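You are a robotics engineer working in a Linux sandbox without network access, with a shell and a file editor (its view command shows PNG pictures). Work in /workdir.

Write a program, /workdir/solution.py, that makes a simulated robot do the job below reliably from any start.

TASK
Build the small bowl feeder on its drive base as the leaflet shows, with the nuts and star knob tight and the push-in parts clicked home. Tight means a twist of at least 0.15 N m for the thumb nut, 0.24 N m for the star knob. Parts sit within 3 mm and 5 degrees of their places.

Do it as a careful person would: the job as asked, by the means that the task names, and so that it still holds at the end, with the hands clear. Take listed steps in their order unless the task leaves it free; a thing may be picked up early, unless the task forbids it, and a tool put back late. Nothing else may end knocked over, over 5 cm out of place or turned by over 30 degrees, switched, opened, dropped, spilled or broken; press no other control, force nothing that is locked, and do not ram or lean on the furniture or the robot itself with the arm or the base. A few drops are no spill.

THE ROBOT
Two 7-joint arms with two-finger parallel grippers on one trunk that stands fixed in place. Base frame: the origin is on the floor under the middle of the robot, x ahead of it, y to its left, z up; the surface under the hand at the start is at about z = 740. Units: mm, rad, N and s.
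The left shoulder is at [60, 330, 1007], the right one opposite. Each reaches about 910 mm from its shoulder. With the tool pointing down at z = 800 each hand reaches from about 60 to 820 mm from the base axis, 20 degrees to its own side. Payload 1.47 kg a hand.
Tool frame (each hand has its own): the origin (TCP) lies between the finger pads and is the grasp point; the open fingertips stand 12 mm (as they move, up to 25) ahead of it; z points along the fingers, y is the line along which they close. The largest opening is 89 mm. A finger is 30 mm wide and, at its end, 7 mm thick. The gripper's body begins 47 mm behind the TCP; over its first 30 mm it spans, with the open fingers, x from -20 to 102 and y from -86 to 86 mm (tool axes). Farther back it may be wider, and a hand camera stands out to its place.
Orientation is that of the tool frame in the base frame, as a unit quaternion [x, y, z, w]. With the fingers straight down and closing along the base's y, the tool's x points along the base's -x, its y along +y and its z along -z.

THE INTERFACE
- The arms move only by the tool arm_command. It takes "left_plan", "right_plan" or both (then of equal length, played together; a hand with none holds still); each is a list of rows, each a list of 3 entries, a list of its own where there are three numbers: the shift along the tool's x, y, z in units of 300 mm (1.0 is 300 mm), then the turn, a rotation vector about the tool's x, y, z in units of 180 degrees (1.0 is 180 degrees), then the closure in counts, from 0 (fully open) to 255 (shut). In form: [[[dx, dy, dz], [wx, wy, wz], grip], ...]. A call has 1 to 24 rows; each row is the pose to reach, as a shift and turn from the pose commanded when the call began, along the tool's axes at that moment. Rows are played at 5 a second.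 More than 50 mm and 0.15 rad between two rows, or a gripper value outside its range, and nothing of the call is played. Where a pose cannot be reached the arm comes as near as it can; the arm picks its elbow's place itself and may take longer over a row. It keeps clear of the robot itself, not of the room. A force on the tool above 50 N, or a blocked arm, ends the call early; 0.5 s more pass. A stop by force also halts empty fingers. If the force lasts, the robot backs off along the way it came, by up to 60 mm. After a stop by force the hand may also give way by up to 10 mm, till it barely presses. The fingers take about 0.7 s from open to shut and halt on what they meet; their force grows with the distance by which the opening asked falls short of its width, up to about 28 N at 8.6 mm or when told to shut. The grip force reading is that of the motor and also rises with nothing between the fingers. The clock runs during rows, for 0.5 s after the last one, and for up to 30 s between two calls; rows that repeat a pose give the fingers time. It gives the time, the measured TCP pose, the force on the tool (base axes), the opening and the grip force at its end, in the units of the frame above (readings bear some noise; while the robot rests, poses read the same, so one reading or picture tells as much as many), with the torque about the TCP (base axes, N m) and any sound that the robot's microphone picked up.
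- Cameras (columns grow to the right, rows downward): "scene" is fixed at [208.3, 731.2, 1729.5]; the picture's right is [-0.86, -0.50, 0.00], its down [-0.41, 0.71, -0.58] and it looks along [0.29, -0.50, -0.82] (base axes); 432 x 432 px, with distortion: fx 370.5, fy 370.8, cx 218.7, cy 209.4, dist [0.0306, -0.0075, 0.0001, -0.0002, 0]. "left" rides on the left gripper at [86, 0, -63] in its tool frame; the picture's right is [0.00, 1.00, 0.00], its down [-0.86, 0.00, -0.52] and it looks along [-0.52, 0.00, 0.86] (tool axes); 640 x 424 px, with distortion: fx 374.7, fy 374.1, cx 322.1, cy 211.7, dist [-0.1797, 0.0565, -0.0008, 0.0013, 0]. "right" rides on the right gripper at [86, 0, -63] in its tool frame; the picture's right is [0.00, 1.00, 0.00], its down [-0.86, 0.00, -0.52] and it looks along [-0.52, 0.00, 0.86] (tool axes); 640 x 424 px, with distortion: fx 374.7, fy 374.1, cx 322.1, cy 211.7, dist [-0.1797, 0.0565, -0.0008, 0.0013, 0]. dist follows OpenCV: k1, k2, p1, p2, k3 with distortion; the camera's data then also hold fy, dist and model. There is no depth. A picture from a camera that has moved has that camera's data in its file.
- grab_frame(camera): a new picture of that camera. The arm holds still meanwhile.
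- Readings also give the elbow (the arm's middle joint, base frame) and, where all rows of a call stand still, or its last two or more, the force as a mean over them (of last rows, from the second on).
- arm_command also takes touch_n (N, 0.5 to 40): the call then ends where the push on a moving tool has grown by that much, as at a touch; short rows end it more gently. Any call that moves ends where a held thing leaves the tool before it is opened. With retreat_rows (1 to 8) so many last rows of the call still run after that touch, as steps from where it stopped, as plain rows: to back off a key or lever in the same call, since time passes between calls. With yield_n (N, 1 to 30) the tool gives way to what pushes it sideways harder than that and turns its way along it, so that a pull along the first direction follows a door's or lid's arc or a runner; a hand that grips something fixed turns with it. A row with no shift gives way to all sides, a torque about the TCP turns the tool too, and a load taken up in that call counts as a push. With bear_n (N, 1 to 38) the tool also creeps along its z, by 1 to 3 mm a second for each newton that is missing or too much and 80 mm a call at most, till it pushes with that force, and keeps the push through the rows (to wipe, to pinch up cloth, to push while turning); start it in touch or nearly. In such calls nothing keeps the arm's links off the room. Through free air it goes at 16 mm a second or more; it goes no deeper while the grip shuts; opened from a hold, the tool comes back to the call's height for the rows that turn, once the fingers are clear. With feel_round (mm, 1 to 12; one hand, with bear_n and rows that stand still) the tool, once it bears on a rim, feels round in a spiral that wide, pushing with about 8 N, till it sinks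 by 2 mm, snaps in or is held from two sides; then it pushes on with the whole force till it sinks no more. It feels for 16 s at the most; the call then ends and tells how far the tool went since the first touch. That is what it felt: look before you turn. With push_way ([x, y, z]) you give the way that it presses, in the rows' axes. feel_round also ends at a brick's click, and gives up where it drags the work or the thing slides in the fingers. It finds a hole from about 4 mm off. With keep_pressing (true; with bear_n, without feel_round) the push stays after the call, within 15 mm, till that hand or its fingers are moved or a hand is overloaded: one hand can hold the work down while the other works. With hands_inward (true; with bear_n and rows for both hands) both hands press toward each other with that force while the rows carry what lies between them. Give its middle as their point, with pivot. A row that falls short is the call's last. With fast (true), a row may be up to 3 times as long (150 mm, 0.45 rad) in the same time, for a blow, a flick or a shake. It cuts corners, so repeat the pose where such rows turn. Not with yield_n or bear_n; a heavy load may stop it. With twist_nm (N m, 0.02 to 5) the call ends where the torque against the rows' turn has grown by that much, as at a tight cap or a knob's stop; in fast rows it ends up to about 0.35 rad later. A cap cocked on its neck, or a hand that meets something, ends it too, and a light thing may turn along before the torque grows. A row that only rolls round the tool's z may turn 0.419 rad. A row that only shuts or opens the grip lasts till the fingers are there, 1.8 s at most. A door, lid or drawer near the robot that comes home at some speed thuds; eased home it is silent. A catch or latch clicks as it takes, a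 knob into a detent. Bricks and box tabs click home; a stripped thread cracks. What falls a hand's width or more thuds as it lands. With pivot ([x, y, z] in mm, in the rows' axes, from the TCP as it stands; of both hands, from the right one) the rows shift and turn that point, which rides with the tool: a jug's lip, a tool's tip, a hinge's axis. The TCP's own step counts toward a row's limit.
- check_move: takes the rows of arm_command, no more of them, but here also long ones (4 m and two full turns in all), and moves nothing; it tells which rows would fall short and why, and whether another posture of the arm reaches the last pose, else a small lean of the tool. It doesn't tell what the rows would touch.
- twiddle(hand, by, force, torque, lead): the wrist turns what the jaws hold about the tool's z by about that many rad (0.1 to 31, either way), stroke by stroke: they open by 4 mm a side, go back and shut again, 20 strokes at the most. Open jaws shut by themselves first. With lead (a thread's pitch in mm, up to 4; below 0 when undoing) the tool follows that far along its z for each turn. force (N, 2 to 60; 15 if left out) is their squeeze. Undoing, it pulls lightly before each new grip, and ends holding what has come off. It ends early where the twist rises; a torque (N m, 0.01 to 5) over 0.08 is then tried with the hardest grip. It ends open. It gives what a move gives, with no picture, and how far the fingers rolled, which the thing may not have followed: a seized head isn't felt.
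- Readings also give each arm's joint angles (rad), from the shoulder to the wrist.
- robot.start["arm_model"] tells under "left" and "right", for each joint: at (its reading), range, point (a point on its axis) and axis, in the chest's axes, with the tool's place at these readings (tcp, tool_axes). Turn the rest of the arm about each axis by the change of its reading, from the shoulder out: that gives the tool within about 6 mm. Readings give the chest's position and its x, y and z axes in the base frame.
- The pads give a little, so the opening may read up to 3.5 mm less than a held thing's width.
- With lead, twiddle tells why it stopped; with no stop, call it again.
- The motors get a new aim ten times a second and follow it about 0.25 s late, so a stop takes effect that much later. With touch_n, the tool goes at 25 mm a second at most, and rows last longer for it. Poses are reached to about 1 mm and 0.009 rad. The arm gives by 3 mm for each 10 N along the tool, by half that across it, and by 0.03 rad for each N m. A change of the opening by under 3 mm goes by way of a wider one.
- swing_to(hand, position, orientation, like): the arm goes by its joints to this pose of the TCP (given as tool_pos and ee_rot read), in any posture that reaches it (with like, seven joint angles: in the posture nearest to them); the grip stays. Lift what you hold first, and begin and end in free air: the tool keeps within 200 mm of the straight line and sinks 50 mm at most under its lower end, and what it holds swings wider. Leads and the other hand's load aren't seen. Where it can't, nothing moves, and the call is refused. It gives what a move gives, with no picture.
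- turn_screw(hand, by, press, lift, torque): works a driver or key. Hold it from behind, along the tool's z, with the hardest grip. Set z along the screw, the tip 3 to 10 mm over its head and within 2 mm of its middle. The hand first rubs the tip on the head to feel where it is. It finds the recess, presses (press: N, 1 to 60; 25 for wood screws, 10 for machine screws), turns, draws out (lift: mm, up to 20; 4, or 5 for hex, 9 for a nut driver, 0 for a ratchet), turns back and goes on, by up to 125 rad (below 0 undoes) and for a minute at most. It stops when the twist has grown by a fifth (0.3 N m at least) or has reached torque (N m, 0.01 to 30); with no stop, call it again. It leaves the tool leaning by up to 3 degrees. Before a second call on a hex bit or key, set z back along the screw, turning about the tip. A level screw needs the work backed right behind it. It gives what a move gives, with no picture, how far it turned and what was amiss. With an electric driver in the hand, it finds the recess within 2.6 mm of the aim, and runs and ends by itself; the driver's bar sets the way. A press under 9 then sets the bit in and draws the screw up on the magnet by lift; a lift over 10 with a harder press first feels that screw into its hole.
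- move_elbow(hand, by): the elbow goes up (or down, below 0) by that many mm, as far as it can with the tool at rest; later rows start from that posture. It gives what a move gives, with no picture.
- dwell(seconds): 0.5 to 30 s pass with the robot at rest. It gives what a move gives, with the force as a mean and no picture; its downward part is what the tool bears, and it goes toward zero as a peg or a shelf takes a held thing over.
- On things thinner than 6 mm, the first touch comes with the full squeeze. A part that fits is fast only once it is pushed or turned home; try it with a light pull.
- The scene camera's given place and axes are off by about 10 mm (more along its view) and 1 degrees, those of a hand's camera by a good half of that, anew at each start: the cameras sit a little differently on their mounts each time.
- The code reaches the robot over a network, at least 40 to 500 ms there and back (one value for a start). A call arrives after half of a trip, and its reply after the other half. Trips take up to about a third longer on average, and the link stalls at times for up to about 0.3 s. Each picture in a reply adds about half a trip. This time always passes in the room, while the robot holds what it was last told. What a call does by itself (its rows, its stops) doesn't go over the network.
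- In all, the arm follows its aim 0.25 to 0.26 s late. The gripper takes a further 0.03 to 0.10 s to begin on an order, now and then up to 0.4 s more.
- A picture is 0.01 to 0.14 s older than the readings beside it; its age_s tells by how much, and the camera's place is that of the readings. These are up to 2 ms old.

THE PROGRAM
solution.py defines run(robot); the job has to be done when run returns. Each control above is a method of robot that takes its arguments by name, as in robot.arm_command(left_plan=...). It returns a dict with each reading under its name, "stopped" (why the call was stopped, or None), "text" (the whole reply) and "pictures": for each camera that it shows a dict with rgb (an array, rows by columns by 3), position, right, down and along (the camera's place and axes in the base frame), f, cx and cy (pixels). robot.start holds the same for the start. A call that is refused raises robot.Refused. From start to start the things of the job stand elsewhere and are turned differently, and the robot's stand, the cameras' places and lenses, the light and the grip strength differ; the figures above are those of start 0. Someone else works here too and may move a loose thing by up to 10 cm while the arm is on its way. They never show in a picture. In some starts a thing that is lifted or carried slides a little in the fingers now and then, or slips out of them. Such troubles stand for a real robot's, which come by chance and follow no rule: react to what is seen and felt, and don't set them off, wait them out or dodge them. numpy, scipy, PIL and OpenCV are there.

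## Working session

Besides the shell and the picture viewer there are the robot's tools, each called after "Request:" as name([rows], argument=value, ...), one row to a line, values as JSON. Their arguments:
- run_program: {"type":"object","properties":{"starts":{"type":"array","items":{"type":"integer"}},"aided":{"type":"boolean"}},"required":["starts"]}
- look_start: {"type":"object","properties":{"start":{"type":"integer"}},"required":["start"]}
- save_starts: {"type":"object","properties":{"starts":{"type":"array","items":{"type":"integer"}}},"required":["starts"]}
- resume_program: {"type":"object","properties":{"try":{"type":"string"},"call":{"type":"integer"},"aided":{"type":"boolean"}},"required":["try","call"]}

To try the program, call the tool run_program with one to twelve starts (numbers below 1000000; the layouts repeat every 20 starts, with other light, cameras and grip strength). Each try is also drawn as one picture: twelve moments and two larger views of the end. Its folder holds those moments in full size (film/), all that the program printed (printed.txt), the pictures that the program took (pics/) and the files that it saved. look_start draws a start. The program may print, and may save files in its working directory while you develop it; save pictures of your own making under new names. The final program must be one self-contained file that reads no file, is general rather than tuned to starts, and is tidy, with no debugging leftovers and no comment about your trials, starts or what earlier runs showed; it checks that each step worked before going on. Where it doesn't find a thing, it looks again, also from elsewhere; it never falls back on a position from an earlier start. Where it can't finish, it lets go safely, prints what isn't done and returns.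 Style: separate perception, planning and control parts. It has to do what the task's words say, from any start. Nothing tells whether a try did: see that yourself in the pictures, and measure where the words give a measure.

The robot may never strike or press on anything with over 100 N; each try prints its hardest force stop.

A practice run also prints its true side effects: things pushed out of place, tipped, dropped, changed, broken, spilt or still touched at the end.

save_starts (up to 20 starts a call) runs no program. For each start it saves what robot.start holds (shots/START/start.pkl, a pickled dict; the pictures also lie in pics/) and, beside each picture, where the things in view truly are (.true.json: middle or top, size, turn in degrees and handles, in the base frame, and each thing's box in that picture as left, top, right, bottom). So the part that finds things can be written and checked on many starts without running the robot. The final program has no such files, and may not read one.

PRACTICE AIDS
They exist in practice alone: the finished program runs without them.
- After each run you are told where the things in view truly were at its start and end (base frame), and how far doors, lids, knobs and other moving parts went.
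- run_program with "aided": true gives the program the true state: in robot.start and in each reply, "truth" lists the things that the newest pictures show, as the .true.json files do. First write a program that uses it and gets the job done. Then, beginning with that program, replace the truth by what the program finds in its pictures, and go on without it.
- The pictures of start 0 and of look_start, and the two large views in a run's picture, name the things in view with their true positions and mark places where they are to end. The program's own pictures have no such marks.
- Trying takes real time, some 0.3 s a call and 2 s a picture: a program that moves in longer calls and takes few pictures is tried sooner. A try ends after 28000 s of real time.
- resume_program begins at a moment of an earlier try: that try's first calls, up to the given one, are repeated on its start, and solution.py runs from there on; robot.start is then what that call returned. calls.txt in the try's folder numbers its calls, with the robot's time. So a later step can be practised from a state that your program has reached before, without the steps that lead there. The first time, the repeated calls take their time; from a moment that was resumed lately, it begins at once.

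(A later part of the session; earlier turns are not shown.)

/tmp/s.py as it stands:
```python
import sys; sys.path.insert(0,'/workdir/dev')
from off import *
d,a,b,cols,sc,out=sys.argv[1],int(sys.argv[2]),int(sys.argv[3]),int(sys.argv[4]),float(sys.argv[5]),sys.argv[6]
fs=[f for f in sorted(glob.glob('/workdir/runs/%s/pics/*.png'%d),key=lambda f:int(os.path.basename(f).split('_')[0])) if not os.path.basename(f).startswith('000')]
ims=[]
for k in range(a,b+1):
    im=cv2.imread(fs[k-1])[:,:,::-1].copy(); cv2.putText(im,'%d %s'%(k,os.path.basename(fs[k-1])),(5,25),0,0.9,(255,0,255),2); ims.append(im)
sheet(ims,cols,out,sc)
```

Request:
run_program(starts=[96,98,99,100,101,102,103,104,105,107,110,111])

```text
start 96: the program ran to its end; ended at 1681 s after 642 calls; force stops 0; side effects: none; picture: runs/030_start96/film.png
truly, at the start (base frame, mm): magnet coil middle [561.0, 162.0, 768.0], turned -58.0 degrees; leaf spring pack middle [421.0, 164.0, 788.0], turned -91.0 degrees; leaf spring pack middle [430.0, 113.0, 788.0], turned 88.0 degrees; leaf spring pack middle [635.0, -1.0, 788.0], turned -41.0 degrees; armature plate middle [321.0, 423.0, 773.0], turned 131.0 degrees; feeder bowl middle [529.0, 393.0, 767.0], turned 93.0 degrees; centre cone middle [317.0, -214.0, 746.0], turned 89.0 degrees; feed rail middle [701.0, -373.0, 748.0], turned -49.0 degrees; square post middle [565.0, -420.0, 834.0], turned -90.0 degrees; level switch middle [391.0, -448.0, 762.0], turned 142.0 degrees; thumb nut middle [505.0, -219.0, 747.0], turned -86.0 degrees; thumb nut middle [298.0, -443.0, 747.0], turned 109.0 degrees; thumb nut middle [670.0, -173.0, 747.0], turned -5.0 degrees; star knob middle [338.0, -72.0, 755.0], turned -76.0 degrees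; rail pillar middle [565.0, -300.0, 833.0], turned -90.0 degrees; rail pillar middle [565.0, -360.0, 833.0], turned -90.0 degrees
truly, at the end (base frame, mm): magnet coil middle [481.0, 5.0, 808.0], turned -68.0 degrees; leaf spring pack middle [454.0, -40.0, 828.0], turned 149.0 degrees; leaf spring pack middle [455.0, 51.0, 828.0], turned 29.0 degrees; leaf spring pack middle [532.0, 5.0, 828.0], turned -90.0 degrees; armature plate middle [471.0, 12.0, 889.0], turned 30.0 degrees; feeder bowl middle [477.0, 4.0, 915.0], turned -91.0 degrees; centre cone middle [480.0, 4.0, 904.0], turned 115.0 degrees; feed rail middle [396.0, -114.0, 925.0], turned -90.0 degrees; square post middle [515.0, -100.0, 842.0], turned -90.0 degrees; level switch middle [515.0, -73.0, 932.0], turned -90.0 degrees; star knob middle [479.0, 5.0, 924.0], turned -62.0 degrees; rail pillar middle [389.0, -80.0, 841.0], turned -58.0 degrees; rail pillar middle [389.0, -150.0, 841.0], turned -58.0 degrees; rail sensor middle [387.0, -114.0, 940.0], turned 91.0 degrees; plug-in relay middle [538.0, -165.0, 804.0], turned 90.0 degrees; fuse carrier middle [493.0, -165.0, 799.0], turned -100.0 degrees
speed knob: fitted
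fuse: fitted
relay: fitted
magnet coil: fitted
spring pack: fitted
spring pack: fitted
spring pack: fitted
armature plate: fitted
thumb nut: fitted
thumb nut: fitted
thumb nut: fitted
feeder bowl: fitted
centre cone: fitted
star knob: the star knob is not where it was; trying again
star knob: fitted
rail pillar: fitted
rail pillar: fitted
feed rail: fitted
rail sensor: fitted
square post: fitted
level switch: fitted
The feeder is built.

start 98: the program ran to its end; ended at 1616 s after 637 calls; force stops 0; side effects: none; picture: runs/030_start98/film.png
truly, at the start (base frame, mm): magnet coil middle [715.0, 19.0, 768.0], turned -164.0 degrees; leaf spring pack middle [398.0, 147.0, 788.0], turned -75.0 degrees; leaf spring pack middle [405.0, 68.0, 788.0], turned -88.0 degrees; leaf spring pack middle [642.0, 324.0, 788.0], turned -116.0 degrees; armature plate middle [427.0, 317.0, 773.0], turned -48.0 degrees; feeder bowl middle [630.0, 473.0, 767.0], turned 167.0 degrees; centre cone middle [380.0, -149.0, 746.0], turned 107.0 degrees; feed rail middle [776.0, -355.0, 748.0], turned -113.0 degrees; square post middle [665.0, -320.0, 834.0], turned -90.0 degrees; level switch middle [756.0, -101.0, 762.0], turned 139.0 degrees; thumb nut middle [415.0, 15.0, 747.0], turned 97.0 degrees; thumb nut middle [497.0, -176.0, 747.0], turned 137.0 degrees; thumb nut middle [435.0, -54.0, 747.0], turned 32.0 degrees; star knob middle [414.0, -458.0, 755.0], turned 157.0 degrees; rail pillar middle [665.0, -200.0, 833.0], turned -90.0 degrees; rail pillar middle [665.0, -260.0, 833.0], turned -90.0 degrees
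truly, at the end (base frame, mm): magnet coil middle [581.0, 105.0, 808.0], turned -159.0 degrees; leaf spring pack middle [555.0, 150.0, 828.0], turned 29.0 degrees; leaf spring pack middle [553.0, 60.0, 828.0], turned 149.0 degrees; leaf spring pack middle [632.0, 105.0, 828.0], turned -90.0 degrees; armature plate middle [590.0, 109.0, 889.0], turned -89.0 degrees; feeder bowl middle [578.0, 106.0, 915.0], turned -89.0 degrees; centre cone middle [579.0, 105.0, 904.0], turned 139.0 degrees; feed rail middle [496.0, -14.0, 925.0], turned -90.0 degrees; square post middle [615.0, 0.0, 842.0], turned -90.0 degrees; level switch middle [615.0, 27.0, 932.0], turned -89.0 degrees; thumb nut middle [548.0, 64.0, 871.0], turned 137.0 degrees; thumb nut middle [560.0, 154.0, 871.0], turned 45.0 degrees; star knob middle [580.0, 106.0, 924.0], turned -178.0 degrees; rail pillar middle [489.0, 20.0, 841.0], turned -69.0 degrees; rail pillar middle [489.0, -50.0, 841.0], turned -68.0 degrees; rail sensor middle [488.0, -14.0, 941.0], turned 90.0 degrees
speed knob: fitted
fuse: fitted
relay: fitted
magnet coil: fitted
spring pack: fitted
spring pack: fitted
spring pack: fitted
armature plate: fitted
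thumb nut: fitted
thumb nut: fitted
thumb nut: fitted
feeder bowl: fitted
centre cone: fitted
star knob: fitted
rail pillar: fitted
rail pillar: fitted
feed rail: fitted
rail sensor: fitted
square post: fitted
level switch: fitted
The feeder is built.

start 99: the program ran to its end; ended at 1765 s after 626 calls; force stops 0; side effects: none; picture: runs/030_start99/film.png
truly, at the start (base frame, mm): magnet coil middle [666.0, 19.0, 768.0], turned -136.0 degrees; leaf spring pack middle [394.0, 134.0, 788.0], turned 154.0 degrees; leaf spring pack middle [319.0, 154.0, 788.0], turned -114.0 degrees; leaf spring pack middle [596.0, 126.0, 788.0], turned 163.0 degrees; armature plate middle [359.0, 262.0, 773.0], turned -164.0 degrees; feeder bowl middle [595.0, 367.0, 767.0], turned 45.0 degrees; centre cone middle [623.0, -487.0, 746.0], turned 42.0 degrees; feed rail middle [440.0, -389.0, 748.0], turned 72.0 degrees; square post middle [615.0, -420.0, 834.0], turned -90.0 degrees; level switch middle [358.0, 30.0, 762.0], turned 3.0 degrees; thumb nut middle [511.0, -588.0, 747.0], turned 39.0 degrees; thumb nut middle [701.0, -418.0, 747.0], turned -155.0 degrees; thumb nut middle [460.0, -270.0, 747.0], turned -163.0 degrees; star knob middle [403.0, -234.0, 755.0], turned 169.0 degrees; rail pillar middle [615.0, -300.0, 833.0], turned -90.0 degrees; rail pillar middle [615.0, -360.0, 833.0], turned -90.0 degrees
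truly, at the end (base frame, mm): leaf spring pack middle [505.0, 50.0, 828.0], turned 29.0 degrees; leaf spring pack middle [582.0, 5.0, 828.0], turned -91.0 degrees; armature plate middle [528.0, -5.0, 889.0], turned 150.0 degrees; feeder bowl middle [527.0, 6.0, 915.0], turned -89.0 degrees; centre cone middle [529.0, 6.0, 904.0], turned 66.0 degrees; feed rail middle [446.0, -114.0, 925.0], turned -90.0 degrees; square post middle [565.0, -100.0, 842.0], turned -90.0 degrees; level switch middle [565.0, -73.0, 931.0], turned -90.0 degrees; star knob middle [529.0, 6.0, 924.0], turned -178.0 degrees; rail pillar middle [439.0, -80.0, 841.0], turned -53.0 degrees; rail pillar middle [439.0, -150.0, 841.0], turned -68.0 degrees; rail sensor middle [437.0, -114.0, 940.0], turned 90.0 degrees; plug-in relay middle [588.0, -165.0, 804.0], turned -90.0 degrees; fuse carrier middle [544.0, -165.0, 799.0], turned -136.0 degrees; speed knob middle [498.0, -165.0, 795.0], turned -94.0 degrees
speed knob: fitted
fuse: fitted
relay: fitted
magnet coil: fitted
spring pack: fitted
spring pack: fitted
spring pack: fitted
armature plate: fitted
thumb nut: fitted
thumb nut: fitted
thumb nut: fitted
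feeder bowl: fitted
centre cone: fitted
star knob: fitted
rail pillar: fitted
rail pillar: fitted
feed rail: fitted
rail sensor: fitted
square post: fitted
level switch: fitted
The feeder is built.

start 100: the program ran to its end; ended at 1926 s after 751 calls; force stops 0; side effects: none; picture: runs/030_start100/film.png
truly, at the start (base frame, mm): magnet coil middle [709.0, 15.0, 768.0], turned -93.0 degrees; leaf spring pack middle [354.0, -2.0, 788.0], turned 6.0 degrees; leaf spring pack middle [633.0, 300.0, 788.0], turned 56.0 degrees; leaf spring pack middle [340.0, 341.0, 788.0], turned -75.0 degrees; armature plate middle [313.0, 169.0, 773.0], turned 36.0 degrees; feeder bowl middle [526.0, 537.0, 767.0], turned 133.0 degrees; centre cone middle [488.0, -96.0, 746.0], turned 180.0 degrees; feed rail middle [573.0, -373.0, 748.0], turned -173.0 degrees; square post middle [615.0, -270.0, 834.0], turned -90.0 degrees; level switch middle [351.0, -368.0, 762.0], turned 97.0 degrees; thumb nut middle [664.0, 102.0, 747.0], turned -98.0 degrees; thumb nut middle [453.0, -406.0, 747.0], turned -87.0 degrees; thumb nut middle [549.0, -109.0, 747.0], turned 70.0 degrees; star knob middle [773.0, -124.0, 755.0], turned 33.0 degrees; rail pillar middle [615.0, -150.0, 833.0], turned -90.0 degrees; rail pillar middle [615.0, -210.0, 833.0], turned -90.0 degrees
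truly, at the end (base frame, mm): leaf spring pack middle [504.0, 200.0, 828.0], turned 29.0 degrees; feeder bowl middle [528.0, 155.0, 915.0], turned -89.0 degrees; centre cone middle [531.0, 155.0, 904.0], turned -153.0 degrees; feed rail middle [446.0, 35.0, 925.0], turned -90.0 degrees; square post middle [565.0, 50.0, 842.0], turned -90.0 degrees; level switch middle [565.0, 77.0, 931.0], turned -90.0 degrees; star knob middle [530.0, 155.0, 924.0], turned 69.0 degrees; rail pillar middle [438.0, 70.0, 841.0], turned -69.0 degrees; rail pillar middle [439.0, 0.0, 841.0], turned -53.0 degrees; rail sensor middle [437.0, 35.0, 940.0], turned 90.0 degrees; plug-in relay middle [588.0, -15.0, 804.0], turned 90.0 degrees; fuse carrier middle [543.0, -14.0, 799.0], turned -103.0 degrees
speed knob: fitted
fuse: fitted
relay: fitted
magnet coil: fitted
spring pack: fitted
spring pack: fitted
spring pack: fitted
armature plate: fitted
thumb nut: fitted
thumb nut: the thumb nut slipped out of the fingers; trying again
thumb nut: fitted
thumb nut: fitted
feeder bowl: fitted
centre cone: fitted
star knob: fitted
rail pillar: fitted
rail pillar: fitted
feed rail: the feed rail slipped out of the fingers; trying again
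feed rail: fitted
rail sensor: fitted
square post: fitted
level switch: the fingers met something on their way in; trying again
level switch: the fingers met something on their way in; trying again
level switch: fitted
The feeder is built.

start 101: the program ran to its end; ended at 1766 s after 686 calls; force stops 0; side effects: none; picture: runs/030_start101/film.png
truly, at the start (base frame, mm): magnet coil middle [529.0, 157.0, 768.0], turned -7.0 degrees; leaf spring pack middle [666.0, 134.0, 788.0], turned -88.0 degrees; leaf spring pack middle [436.0, -63.0, 788.0], turned -95.0 degrees; leaf spring pack middle [411.0, 118.0, 788.0], turned 61.0 degrees; armature plate middle [405.0, 349.0, 773.0], turned -73.0 degrees; feeder bowl middle [610.0, 300.0, 767.0], turned 76.0 degrees; centre cone middle [767.0, -299.0, 746.0], turned 44.0 degrees; feed rail middle [386.0, -188.0, 748.0], turned 55.0 degrees; square post middle [665.0, -420.0, 834.0], turned -90.0 degrees; level switch middle [804.0, -399.0, 762.0], turned -173.0 degrees; thumb nut middle [564.0, -216.0, 747.0], turned 134.0 degrees; thumb nut middle [548.0, -352.0, 747.0], turned 33.0 degrees; thumb nut middle [700.0, -137.0, 747.0], turned 154.0 degrees; star knob middle [491.0, -346.0, 755.0], turned 162.0 degrees; rail pillar middle [665.0, -300.0, 833.0], turned -90.0 degrees; rail pillar middle [665.0, -360.0, 833.0], turned -90.0 degrees
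truly, at the end (base frame, mm): magnet coil middle [580.0, 6.0, 808.0], turned -14.0 degrees; leaf spring pack middle [632.0, 5.0, 828.0], turned -91.0 degrees; leaf spring pack middle [553.0, -39.0, 828.0], turned 149.0 degrees; leaf spring pack middle [555.0, 50.0, 828.0], turned 29.0 degrees; armature plate middle [590.0, 9.0, 889.0], turned -89.0 degrees; feeder bowl middle [578.0, 6.0, 915.0], turned -90.0 degrees; centre cone middle [580.0, 6.0, 904.0], turned 82.0 degrees; feed rail middle [496.0, -115.0, 925.0], turned -90.0 degrees; square post middle [615.0, -100.0, 842.0], turned -90.0 degrees; level switch middle [615.0, -73.0, 932.0], turned -90.0 degrees; star knob middle [580.0, 5.0, 924.0], turned -177.0 degrees; rail pillar middle [489.0, -80.0, 841.0], turned -66.0 degrees; rail pillar middle [489.0, -150.0, 841.0], turned -66.0 degrees; rail sensor middle [487.0, -115.0, 940.0], turned -90.0 degrees; plug-in relay middle [638.0, -165.0, 804.0], turned 90.0 degrees; fuse carrier middle [594.0, -165.0, 799.0], turned 160.0 degrees
speed knob: fitted
fuse: fitted
relay: fitted
magnet coil: fitted
spring pack: fitted
spring pack: fitted
spring pack: fitted
armature plate: fitted
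thumb nut: fitted
thumb nut: fitted
thumb nut: fitted
feeder bowl: fitted
centre cone: fitted
star knob: fitted
rail pillar: fitted
rail pillar: fitted
feed rail: fitted
rail sensor: fitted
square post: fitted
level switch: fitted
The feeder is built.

start 102: the program ran to its end; ended at 2035 s after 684 calls; force stops 0; side effects: none; picture: runs/030_start102/film.png
truly, at the start (base frame, mm): magnet coil middle [558.0, 214.0, 768.0], turned -38.0 degrees; leaf spring pack middle [263.0, 256.0, 788.0], turned -117.0 degrees; leaf spring pack middle [290.0, 69.0, 788.0], turned -165.0 degrees; leaf spring pack middle [371.0, 221.0, 788.0], turned -162.0 degrees; armature plate middle [307.0, 391.0, 773.0], turned -114.0 degrees; feeder bowl middle [524.0, 364.0, 767.0], turned 109.0 degrees; centre cone middle [283.0, -411.0, 746.0], turned -11.0 degrees; feed rail middle [437.0, -358.0, 748.0], turned 47.0 degrees; square post middle [565.0, -370.0, 834.0], turned -90.0 degrees; level switch middle [444.0, -230.0, 762.0], turned -63.0 degrees; thumb nut middle [313.0, -123.0, 747.0], turned 92.0 degrees; thumb nut middle [311.0, -194.0, 747.0], turned -133.0 degrees; thumb nut middle [698.0, -143.0, 747.0], turned -176.0 degrees; star knob middle [301.0, -494.0, 755.0], turned 55.0 degrees; rail pillar middle [565.0, -250.0, 833.0], turned -90.0 degrees; rail pillar middle [565.0, -310.0, 833.0], turned -90.0 degrees
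truly, at the end (base frame, mm): magnet coil middle [480.0, 55.0, 808.0], turned -60.0 degrees; leaf spring pack middle [453.0, 10.0, 828.0], turned 149.0 degrees; leaf spring pack middle [532.0, 55.0, 828.0], turned -90.0 degrees; armature plate middle [479.0, 45.0, 889.0], turned 151.0 degrees; feeder bowl middle [478.0, 55.0, 915.0], turned -90.0 degrees; centre cone middle [481.0, 56.0, 904.0], turned 54.0 degrees; feed rail middle [396.0, -65.0, 925.0], turned -90.0 degrees; square post middle [515.0, -50.0, 842.0], turned 0.0 degrees; level switch middle [515.0, -23.0, 932.0], turned -90.0 degrees; star knob middle [480.0, 55.0, 924.0], turned 129.0 degrees; rail pillar middle [389.0, -30.0, 841.0], turned -58.0 degrees; rail pillar middle [389.0, -100.0, 841.0], turned -58.0 degrees; rail sensor middle [387.0, -65.0, 940.0], turned 90.0 degrees; plug-in relay middle [538.0, -115.0, 805.0], turned -90.0 degrees; fuse carrier middle [493.0, -114.0, 799.0], turned 74.0 degrees; speed knob middle [448.0, -115.0, 795.0], turned 108.0 degrees
speed knob: fitted
fuse: the fuse slipped out of the fingers; trying again
fuse: fitted
relay: fitted
magnet coil: fitted
spring pack: fitted
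spring pack: fitted
spring pack: fitted
armature plate: fitted
thumb nut: fitted
thumb nut: fitted
thumb nut: fitted
feeder bowl: fitted
centre cone: fitted
star knob: fitted
rail pillar: fitted
rail pillar: fitted
feed rail: fitted
rail sensor: fitted
square post: the square post slipped out of the fingers; trying again
square post: fitted
level switch: fitted
The feeder is built.

start 103: the program ran to its end; ended at 1189 s after 505 calls; force stops 0; side effects: none; picture: runs/030_start103/film.png
truly, at the start (base frame, mm): magnet coil middle [586.0, 310.0, 768.0], turned -98.0 degrees; leaf spring pack middle [457.0, 326.0, 788.0], turned -87.0 degrees; leaf spring pack middle [359.0, 262.0, 788.0], turned -79.0 degrees; leaf spring pack middle [684.0, 159.0, 788.0], turned -18.0 degrees; armature plate middle [342.0, 473.0, 773.0], turned 58.0 degrees; feeder bowl middle [538.0, 491.0, 767.0], turned 73.0 degrees; centre cone middle [726.0, -308.0, 746.0], turned 52.0 degrees; feed rail middle [419.0, -440.0, 748.0], turned -4.0 degrees; square post middle [615.0, -270.0, 834.0], turned -90.0 degrees; level switch middle [333.0, 137.0, 762.0], turned -26.0 degrees; thumb nut middle [530.0, -331.0, 747.0], turned 49.0 degrees; thumb nut middle [461.0, -83.0, 747.0], turned 96.0 degrees; thumb nut middle [374.0, -41.0, 747.0], turned 37.0 degrees; star knob middle [405.0, -194.0, 755.0], turned -177.0 degrees; rail pillar middle [615.0, -150.0, 833.0], turned -90.0 degrees; rail pillar middle [615.0, -210.0, 833.0], turned -90.0 degrees
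truly, at the end (base frame, mm): magnet coil middle [530.0, 155.0, 808.0], turned -120.0 degrees; leaf spring pack middle [385.0, 601.0, 757.0], turned -89.0 degrees; leaf spring pack middle [359.0, 262.0, 788.0], turned -79.0 degrees; leaf spring pack middle [582.0, 154.0, 828.0], turned -90.0 degrees; armature plate middle [342.0, 473.0, 773.0], turned 58.0 degrees; feeder bowl middle [538.0, 491.0, 767.0], turned 73.0 degrees; centre cone middle [726.0, -308.0, 746.0], turned 52.0 degrees; feed rail middle [419.0, -440.0, 748.0], turned -4.0 degrees; square post middle [615.0, -270.0, 834.0], turned -90.0 degrees; level switch middle [333.0, 137.0, 762.0], turned -26.0 degrees; thumb nut middle [530.0, -331.0, 747.0], turned 49.0 degrees; thumb nut middle [461.0, -83.0, 747.0], turned 96.0 degrees; thumb nut middle [374.0, -41.0, 747.0], turned 37.0 degrees; star knob middle [405.0, -194.0, 755.0], turned -177.0 degrees; rail pillar middle [615.0, -150.0, 833.0], turned -90.0 degrees; rail pillar middle [615.0, -210.0, 833.0], turned -90.0 degrees
speed knob: fitted
fuse: the fuse is not where it was; trying again
fuse: fitted
relay: fitted
magnet coil: fitted
spring pack: fitted
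spring pack: the spring pack slipped out of the fingers; trying again
spring pack: the left arm did not get through: out of reach; trying again
spring pack: the left arm did not get through: out of reach; trying again
spring pack: the left arm did not get through: out of reach; trying again
spring pack: the spring pack slipped out of the fingers; trying again
Stopping: the spring pack is nowhere to be seen.
Not fitted: spring pack, spring pack, armature plate, thumb nut, thumb nut, thumb nut, feeder bowl, centre cone, star knob, rail pillar, rail pillar, feed rail, rail sensor, square post, level switch.

start 104: the program ran to its end; ended at 1974 s after 703 calls; force stops 0; side effects: none; picture: runs/030_start104/film.png
truly, at the start (base frame, mm): magnet coil middle [370.0, 14.0, 768.0], turned 24.0 degrees; leaf spring pack middle [332.0, -158.0, 788.0], turned -54.0 degrees; leaf spring pack middle [347.0, 215.0, 788.0], turned 24.0 degrees; leaf spring pack middle [386.0, 132.0, 788.0], turned -137.0 degrees; armature plate middle [351.0, 326.0, 773.0], turned -176.0 degrees; feeder bowl middle [571.0, 293.0, 767.0], turned 177.0 degrees; centre cone middle [420.0, -548.0, 746.0], turned 83.0 degrees; feed rail middle [464.0, -424.0, 748.0], turned 67.0 degrees; square post middle [615.0, -420.0, 834.0], turned -90.0 degrees; level switch middle [570.0, -523.0, 762.0], turned -179.0 degrees; thumb nut middle [521.0, -262.0, 747.0], turned 68.0 degrees; thumb nut middle [368.0, -94.0, 747.0], turned 21.0 degrees; thumb nut middle [716.0, -214.0, 747.0], turned 48.0 degrees; star knob middle [711.0, -338.0, 755.0], turned 21.0 degrees; rail pillar middle [615.0, -300.0, 833.0], turned -90.0 degrees; rail pillar middle [615.0, -360.0,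 833.0], turned -90.0 degrees
truly, at the end (base frame, mm): leaf spring pack middle [582.0, 5.0, 828.0], turned -91.0 degrees; armature plate middle [529.0, -5.0, 889.0], turned 151.0 degrees; feeder bowl middle [528.0, 5.0, 915.0], turned -89.0 degrees; centre cone middle [530.0, 5.0, 904.0], turned 149.0 degrees; feed rail middle [446.0, -115.0, 925.0], turned -90.0 degrees; square post middle [565.0, -100.0, 842.0], turned -90.0 degrees; level switch middle [565.0, -74.0, 932.0], turned -90.0 degrees; star knob middle [530.0, 5.0, 924.0], turned 3.0 degrees; rail pillar middle [439.0, -80.0, 841.0], turned -54.0 degrees; rail pillar middle [439.0, -150.0, 841.0], turned -66.0 degrees; rail sensor middle [437.0, -115.0, 940.0], turned -90.0 degrees; plug-in relay middle [588.0, -165.0, 804.0], turned -90.0 degrees; fuse carrier middle [543.0, -165.0, 799.0], turned -55.0 degrees; speed knob middle [498.0, -165.0, 795.0], turned -136.0 degrees
speed knob: fitted
fuse: fitted
relay: fitted
magnet coil: the magnet coil is not where it was; trying again
magnet coil: fitted
spring pack: fitted
spring pack: fitted
spring pack: fitted
armature plate: fitted
thumb nut: fitted
thumb nut: the thumb nut slipped out of the fingers; trying again
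thumb nut: fitted
thumb nut: fitted
feeder bowl: fitted
centre cone: fitted
star knob: fitted
rail pillar: fitted
rail pillar: the rail pillar slipped out of the fingers; trying again
rail pillar: fitted
feed rail: fitted
rail sensor: fitted
square post: fitted
level switch: fitted
The feeder is built.

start 105: the program ran to its end; ended at 1774 s after 643 calls; force stops 0; side effects: none; picture: runs/030_start105/film.png
truly, at the start (base frame, mm): magnet coil middle [459.0, 240.0, 768.0], turned 173.0 degrees; leaf spring pack middle [633.0, 165.0, 788.0], turned -168.0 degrees; leaf spring pack middle [249.0, 302.0, 788.0], turned 57.0 degrees; leaf spring pack middle [298.0, 194.0, 788.0], turned 5.0 degrees; armature plate middle [351.0, 516.0, 773.0], turned 5.0 degrees; feeder bowl middle [544.0, 447.0, 767.0], turned -117.0 degrees; centre cone middle [285.0, -56.0, 746.0], turned -147.0 degrees; feed rail middle [776.0, -137.0, 748.0], turned 85.0 degrees; square post middle [565.0, -320.0, 834.0], turned -90.0 degrees; level switch middle [338.0, -287.0, 762.0], turned -86.0 degrees; thumb nut middle [480.0, -222.0, 747.0], turned -96.0 degrees; thumb nut middle [400.0, -442.0, 747.0], turned 11.0 degrees; thumb nut middle [265.0, -239.0, 747.0], turned 133.0 degrees; star knob middle [311.0, -456.0, 755.0], turned 46.0 degrees; rail pillar middle [565.0, -200.0, 833.0], turned -90.0 degrees; rail pillar middle [565.0, -260.0, 833.0], turned -90.0 degrees
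truly, at the end (base frame, mm): magnet coil middle [480.0, 105.0, 808.0], turned 156.0 degrees; leaf spring pack middle [532.0, 105.0, 828.0], turned -90.0 degrees; leaf spring pack middle [454.0, 60.0, 828.0], turned 149.0 degrees; leaf spring pack middle [455.0, 150.0, 828.0], turned 29.0 degrees; armature plate middle [490.0, 108.0, 889.0], turned -90.0 degrees; feeder bowl middle [477.0, 104.0, 915.0], turned -90.0 degrees; centre cone middle [481.0, 104.0, 904.0], turned -113.0 degrees; feed rail middle [396.0, -15.0, 925.0], turned -90.0 degrees; square post middle [515.0, 0.0, 842.0], turned -90.0 degrees; level switch middle [515.0, 26.0, 932.0], turned -90.0 degrees; star knob middle [480.0, 104.0, 924.0], turned 66.0 degrees; rail pillar middle [389.0, 20.0, 841.0], turned -64.0 degrees; rail pillar middle [389.0, -50.0, 841.0], turned -64.0 degrees; rail sensor middle [387.0, -15.0, 940.0], turned -90.0 degrees; plug-in relay middle [538.0, -65.0, 804.0], turned -90.0 degrees; fuse carrier middle [494.0, -65.0, 799.0], turned 145.0 degrees
speed knob: fitted
fuse: fitted
relay: fitted
magnet coil: fitted
spring pack: fitted
spring pack: fitted
spring pack: fitted
armature plate: fitted
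thumb nut: fitted
thumb nut: fitted
thumb nut: fitted
feeder bowl: fitted
centre cone: fitted
star knob: fitted
rail pillar: fitted
rail pillar: fitted
feed rail: fitted
rail sensor: fitted
square post: fitted
level switch: fitted
The feeder is built.

start 107: the program ran to its end; ended at 2012 s after 695 calls; force stops 0; side effects: none; picture: runs/030_start107/film.png
truly, at the start (base frame, mm): magnet coil middle [302.0, 155.0, 768.0], turned -92.0 degrees; leaf spring pack middle [307.0, 292.0, 788.0], turned 173.0 degrees; leaf spring pack middle [366.0, 187.0, 788.0], turned 5.0 degrees; leaf spring pack middle [527.0, 241.0, 788.0], turned 89.0 degrees; armature plate middle [321.0, 434.0, 773.0], turned 70.0 degrees; feeder bowl middle [521.0, 390.0, 767.0], turned -52.0 degrees; centre cone middle [310.0, -410.0, 746.0], turned -159.0 degrees; feed rail middle [678.0, -413.0, 748.0], turned 39.0 degrees; square post middle [565.0, -370.0, 834.0], turned -90.0 degrees; level switch middle [389.0, -234.0, 762.0], turned 21.0 degrees; thumb nut middle [332.0, -69.0, 747.0], turned 28.0 degrees; thumb nut middle [646.0, -89.0, 747.0], turned -143.0 degrees; thumb nut middle [243.0, -116.0, 747.0], turned 73.0 degrees; star knob middle [306.0, -313.0, 755.0], turned 80.0 degrees; rail pillar middle [565.0, -250.0, 833.0], turned -90.0 degrees; rail pillar middle [565.0, -310.0, 833.0], turned -90.0 degrees
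truly, at the end (base frame, mm): feeder bowl middle [477.0, 56.0, 915.0], turned -90.0 degrees; centre cone middle [481.0, 55.0, 904.0], turned -94.0 degrees; feed rail middle [396.0, -64.0, 925.0], turned -90.0 degrees; square post middle [515.0, -50.0, 842.0], turned -90.0 degrees; level switch middle [515.0, -24.0, 932.0], turned -89.0 degrees; star knob middle [480.0, 55.0, 924.0], turned 120.0 degrees; rail pillar middle [389.0, -30.0, 841.0], turned -64.0 degrees; rail pillar middle [389.0, -100.0, 841.0], turned -64.0 degrees; rail sensor middle [387.0, -64.0, 940.0], turned 90.0 degrees; plug-in relay middle [538.0, -115.0, 804.0], turned 90.0 degrees; fuse carrier middle [493.0, -114.0, 799.0], turned -84.0 degrees; speed knob middle [448.0, -115.0, 795.0], turned 168.0 degrees
speed knob: fitted
fuse: fitted
relay: fitted
magnet coil: fitted
spring pack: fitted
spring pack: fitted
spring pack: fitted
armature plate: fitted
thumb nut: fitted
thumb nut: fitted
thumb nut: fitted
feeder bowl: fitted
centre cone: fitted
star knob: the fingers shut to 0 mm, which does not fit the star knob; trying again
star knob: the star knob is not where it was; trying again
star knob: fitted
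rail pillar: fitted
rail pillar: fitted
feed rail: fitted
rail sensor: fitted
square post: fitted
level switch: fitted
The feeder is built.

start 110: the program ran to its end; ended at 1906 s after 739 calls; force stops 0; side effects: none; picture: runs/030_start110/film.png
truly, at the start (base frame, mm): magnet coil middle [365.0, 55.0, 768.0], turned -57.0 degrees; leaf spring pack middle [588.0, 269.0, 788.0], turned 50.0 degrees; leaf spring pack middle [352.0, 133.0, 788.0], turned 86.0 degrees; leaf spring pack middle [348.0, 193.0, 788.0], turned 11.0 degrees; armature plate middle [345.0, 483.0, 773.0], turned 141.0 degrees; feeder bowl middle [548.0, 464.0, 767.0], turned 115.0 degrees; centre cone middle [480.0, -169.0, 746.0], turned -131.0 degrees; feed rail middle [699.0, -403.0, 748.0], turned 166.0 degrees; square post middle [615.0, -320.0, 834.0], turned -90.0 degrees; level switch middle [336.0, -92.0, 762.0], turned 179.0 degrees; thumb nut middle [683.0, -56.0, 747.0], turned 155.0 degrees; thumb nut middle [345.0, -241.0, 747.0], turned 158.0 degrees; thumb nut middle [392.0, -177.0, 747.0], turned 43.0 degrees; star knob middle [327.0, -185.0, 755.0], turned 42.0 degrees; rail pillar middle [615.0, -200.0, 833.0], turned -90.0 degrees; rail pillar middle [615.0, -260.0, 833.0], turned -90.0 degrees
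truly, at the end (base frame, mm): magnet coil middle [531.0, 105.0, 808.0], turned -67.0 degrees; leaf spring pack middle [582.0, 105.0, 828.0], turned -91.0 degrees; leaf spring pack middle [504.0, 150.0, 828.0], turned 29.0 degrees; leaf spring pack middle [503.0, 60.0, 828.0], turned 149.0 degrees; feeder bowl middle [527.0, 105.0, 915.0], turned -89.0 degrees; centre cone middle [530.0, 105.0, 904.0], turned -102.0 degrees; feed rail middle [446.0, -15.0, 925.0], turned -90.0 degrees; square post middle [565.0, 0.0, 842.0], turned -90.0 degrees; level switch middle [565.0, 27.0, 932.0], turned -90.0 degrees; star knob middle [530.0, 105.0, 924.0], turned 4.0 degrees; rail pillar middle [439.0, 20.0, 841.0], turned -62.0 degrees; rail pillar middle [439.0, -50.0, 841.0], turned -66.0 degrees; rail sensor middle [437.0, -15.0, 940.0], turned 90.0 degrees; plug-in relay middle [588.0, -65.0, 804.0], turned 90.0 degrees; fuse carrier middle [544.0, -65.0, 799.0], turned -26.0 degrees; speed knob middle [498.0, -65.0, 795.0], turned -26.0 degrees
speed knob: fitted
fuse: the fuse slipped out of the fingers; trying again
fuse: fitted
relay: fitted
magnet coil: the magnet coil is not where it was; trying again
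magnet coil: fitted
spring pack: fitted
spring pack: fitted
spring pack: fitted
armature plate: fitted
thumb nut: fitted
thumb nut: fitted
thumb nut: fitted
feeder bowl: fitted
centre cone: fitted
star knob: fitted
rail pillar: fitted
rail pillar: fitted
feed rail: the feed rail slipped out of the fingers; trying again
feed rail: fitted
rail sensor: the rail sensor slipped out of the fingers; trying again
rail sensor: the rail sensor lies the other way round; trying again
rail sensor: fitted
square post: fitted
level switch: fitted
The feeder is built.

start 111: the program ran to its end; ended at 1833 s after 723 calls; force stops 0; side effects: none; picture: runs/030_start111/film.png
truly, at the start (base frame, mm): magnet coil middle [634.0, 238.0, 768.0], turned 32.0 degrees; leaf spring pack middle [380.0, 233.0, 788.0], turned 3.0 degrees; leaf spring pack middle [265.0, 115.0, 788.0], turned -153.0 degrees; leaf spring pack middle [563.0, 229.0, 788.0], turned -106.0 degrees; armature plate middle [318.0, 399.0, 773.0], turned -43.0 degrees; feeder bowl middle [531.0, 443.0, 767.0], turned 137.0 degrees; centre cone middle [687.0, -291.0, 746.0], turned -116.0 degrees; feed rail middle [473.0, -450.0, 748.0], turned -85.0 degrees; square post middle [565.0, -320.0, 834.0], turned -90.0 degrees; level switch middle [652.0, 1.0, 762.0], turned 32.0 degrees; thumb nut middle [446.0, -116.0, 747.0], turned 101.0 degrees; thumb nut middle [349.0, -278.0, 747.0], turned 130.0 degrees; thumb nut middle [647.0, -428.0, 747.0], turned 124.0 degrees; star knob middle [459.0, -306.0, 755.0], turned -101.0 degrees; rail pillar middle [565.0, -200.0, 833.0], turned -90.0 degrees; rail pillar middle [565.0, -260.0, 833.0], turned -90.0 degrees
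truly, at the end (base frame, mm): magnet coil middle [479.0, 105.0, 808.0], turned 17.0 degrees; leaf spring pack middle [454.0, 150.0, 828.0], turned 29.0 degrees; feeder bowl middle [477.0, 106.0, 915.0], turned -90.0 degrees; centre cone middle [480.0, 106.0, 904.0], turned -73.0 degrees; feed rail middle [396.0, -15.0, 925.0], turned -90.0 degrees; square post middle [515.0, 0.0, 842.0], turned -90.0 degrees; level switch middle [515.0, 27.0, 932.0], turned -90.0 degrees; star knob middle [480.0, 105.0, 924.0], turned -53.0 degrees; rail pillar middle [388.0, 20.0, 841.0], turned -62.0 degrees; rail pillar middle [389.0, -50.0, 841.0], turned -62.0 degrees; rail sensor middle [387.0, -15.0, 940.0], turned 90.0 degrees; plug-in relay middle [538.0, -65.0, 804.0], turned -90.0 degrees; fuse carrier middle [493.0, -65.0, 799.0], turned -64.0 degrees; speed knob middle [448.0, -65.0, 795.0], turned 97.0 degrees
speed knob: fitted
fuse: the fingers shut to 0 mm, which does not fit the fuse; trying again
fuse: the fuse is not where it was; trying again
fuse: fitted
relay: fitted
magnet coil: fitted
spring pack: fitted
spring pack: fitted
spring pack: fitted
armature plate: fitted
thumb nut: fitted
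thumb nut: fitted
thumb nut: fitted
feeder bowl: fitted
centre cone: fitted
star knob: fitted
rail pillar: fitted
rail pillar: fitted
feed rail: fitted
rail sensor: fitted
square post: fitted
level switch: fitted
The feeder is built.
```

```bash
cd /workdir; export OMP_NUM_THREADS=1; n=$(ls runs/030_start103/pics | grep png | grep -v ^000 | wc -l); echo $n; python /tmp/s.py 030_start103 43 84 6 0.45 /tmp/a103.png; python /tmp/s.py 030_start103 85 $n 6 0.45 /tmp/b103.png
```

```text
104
```

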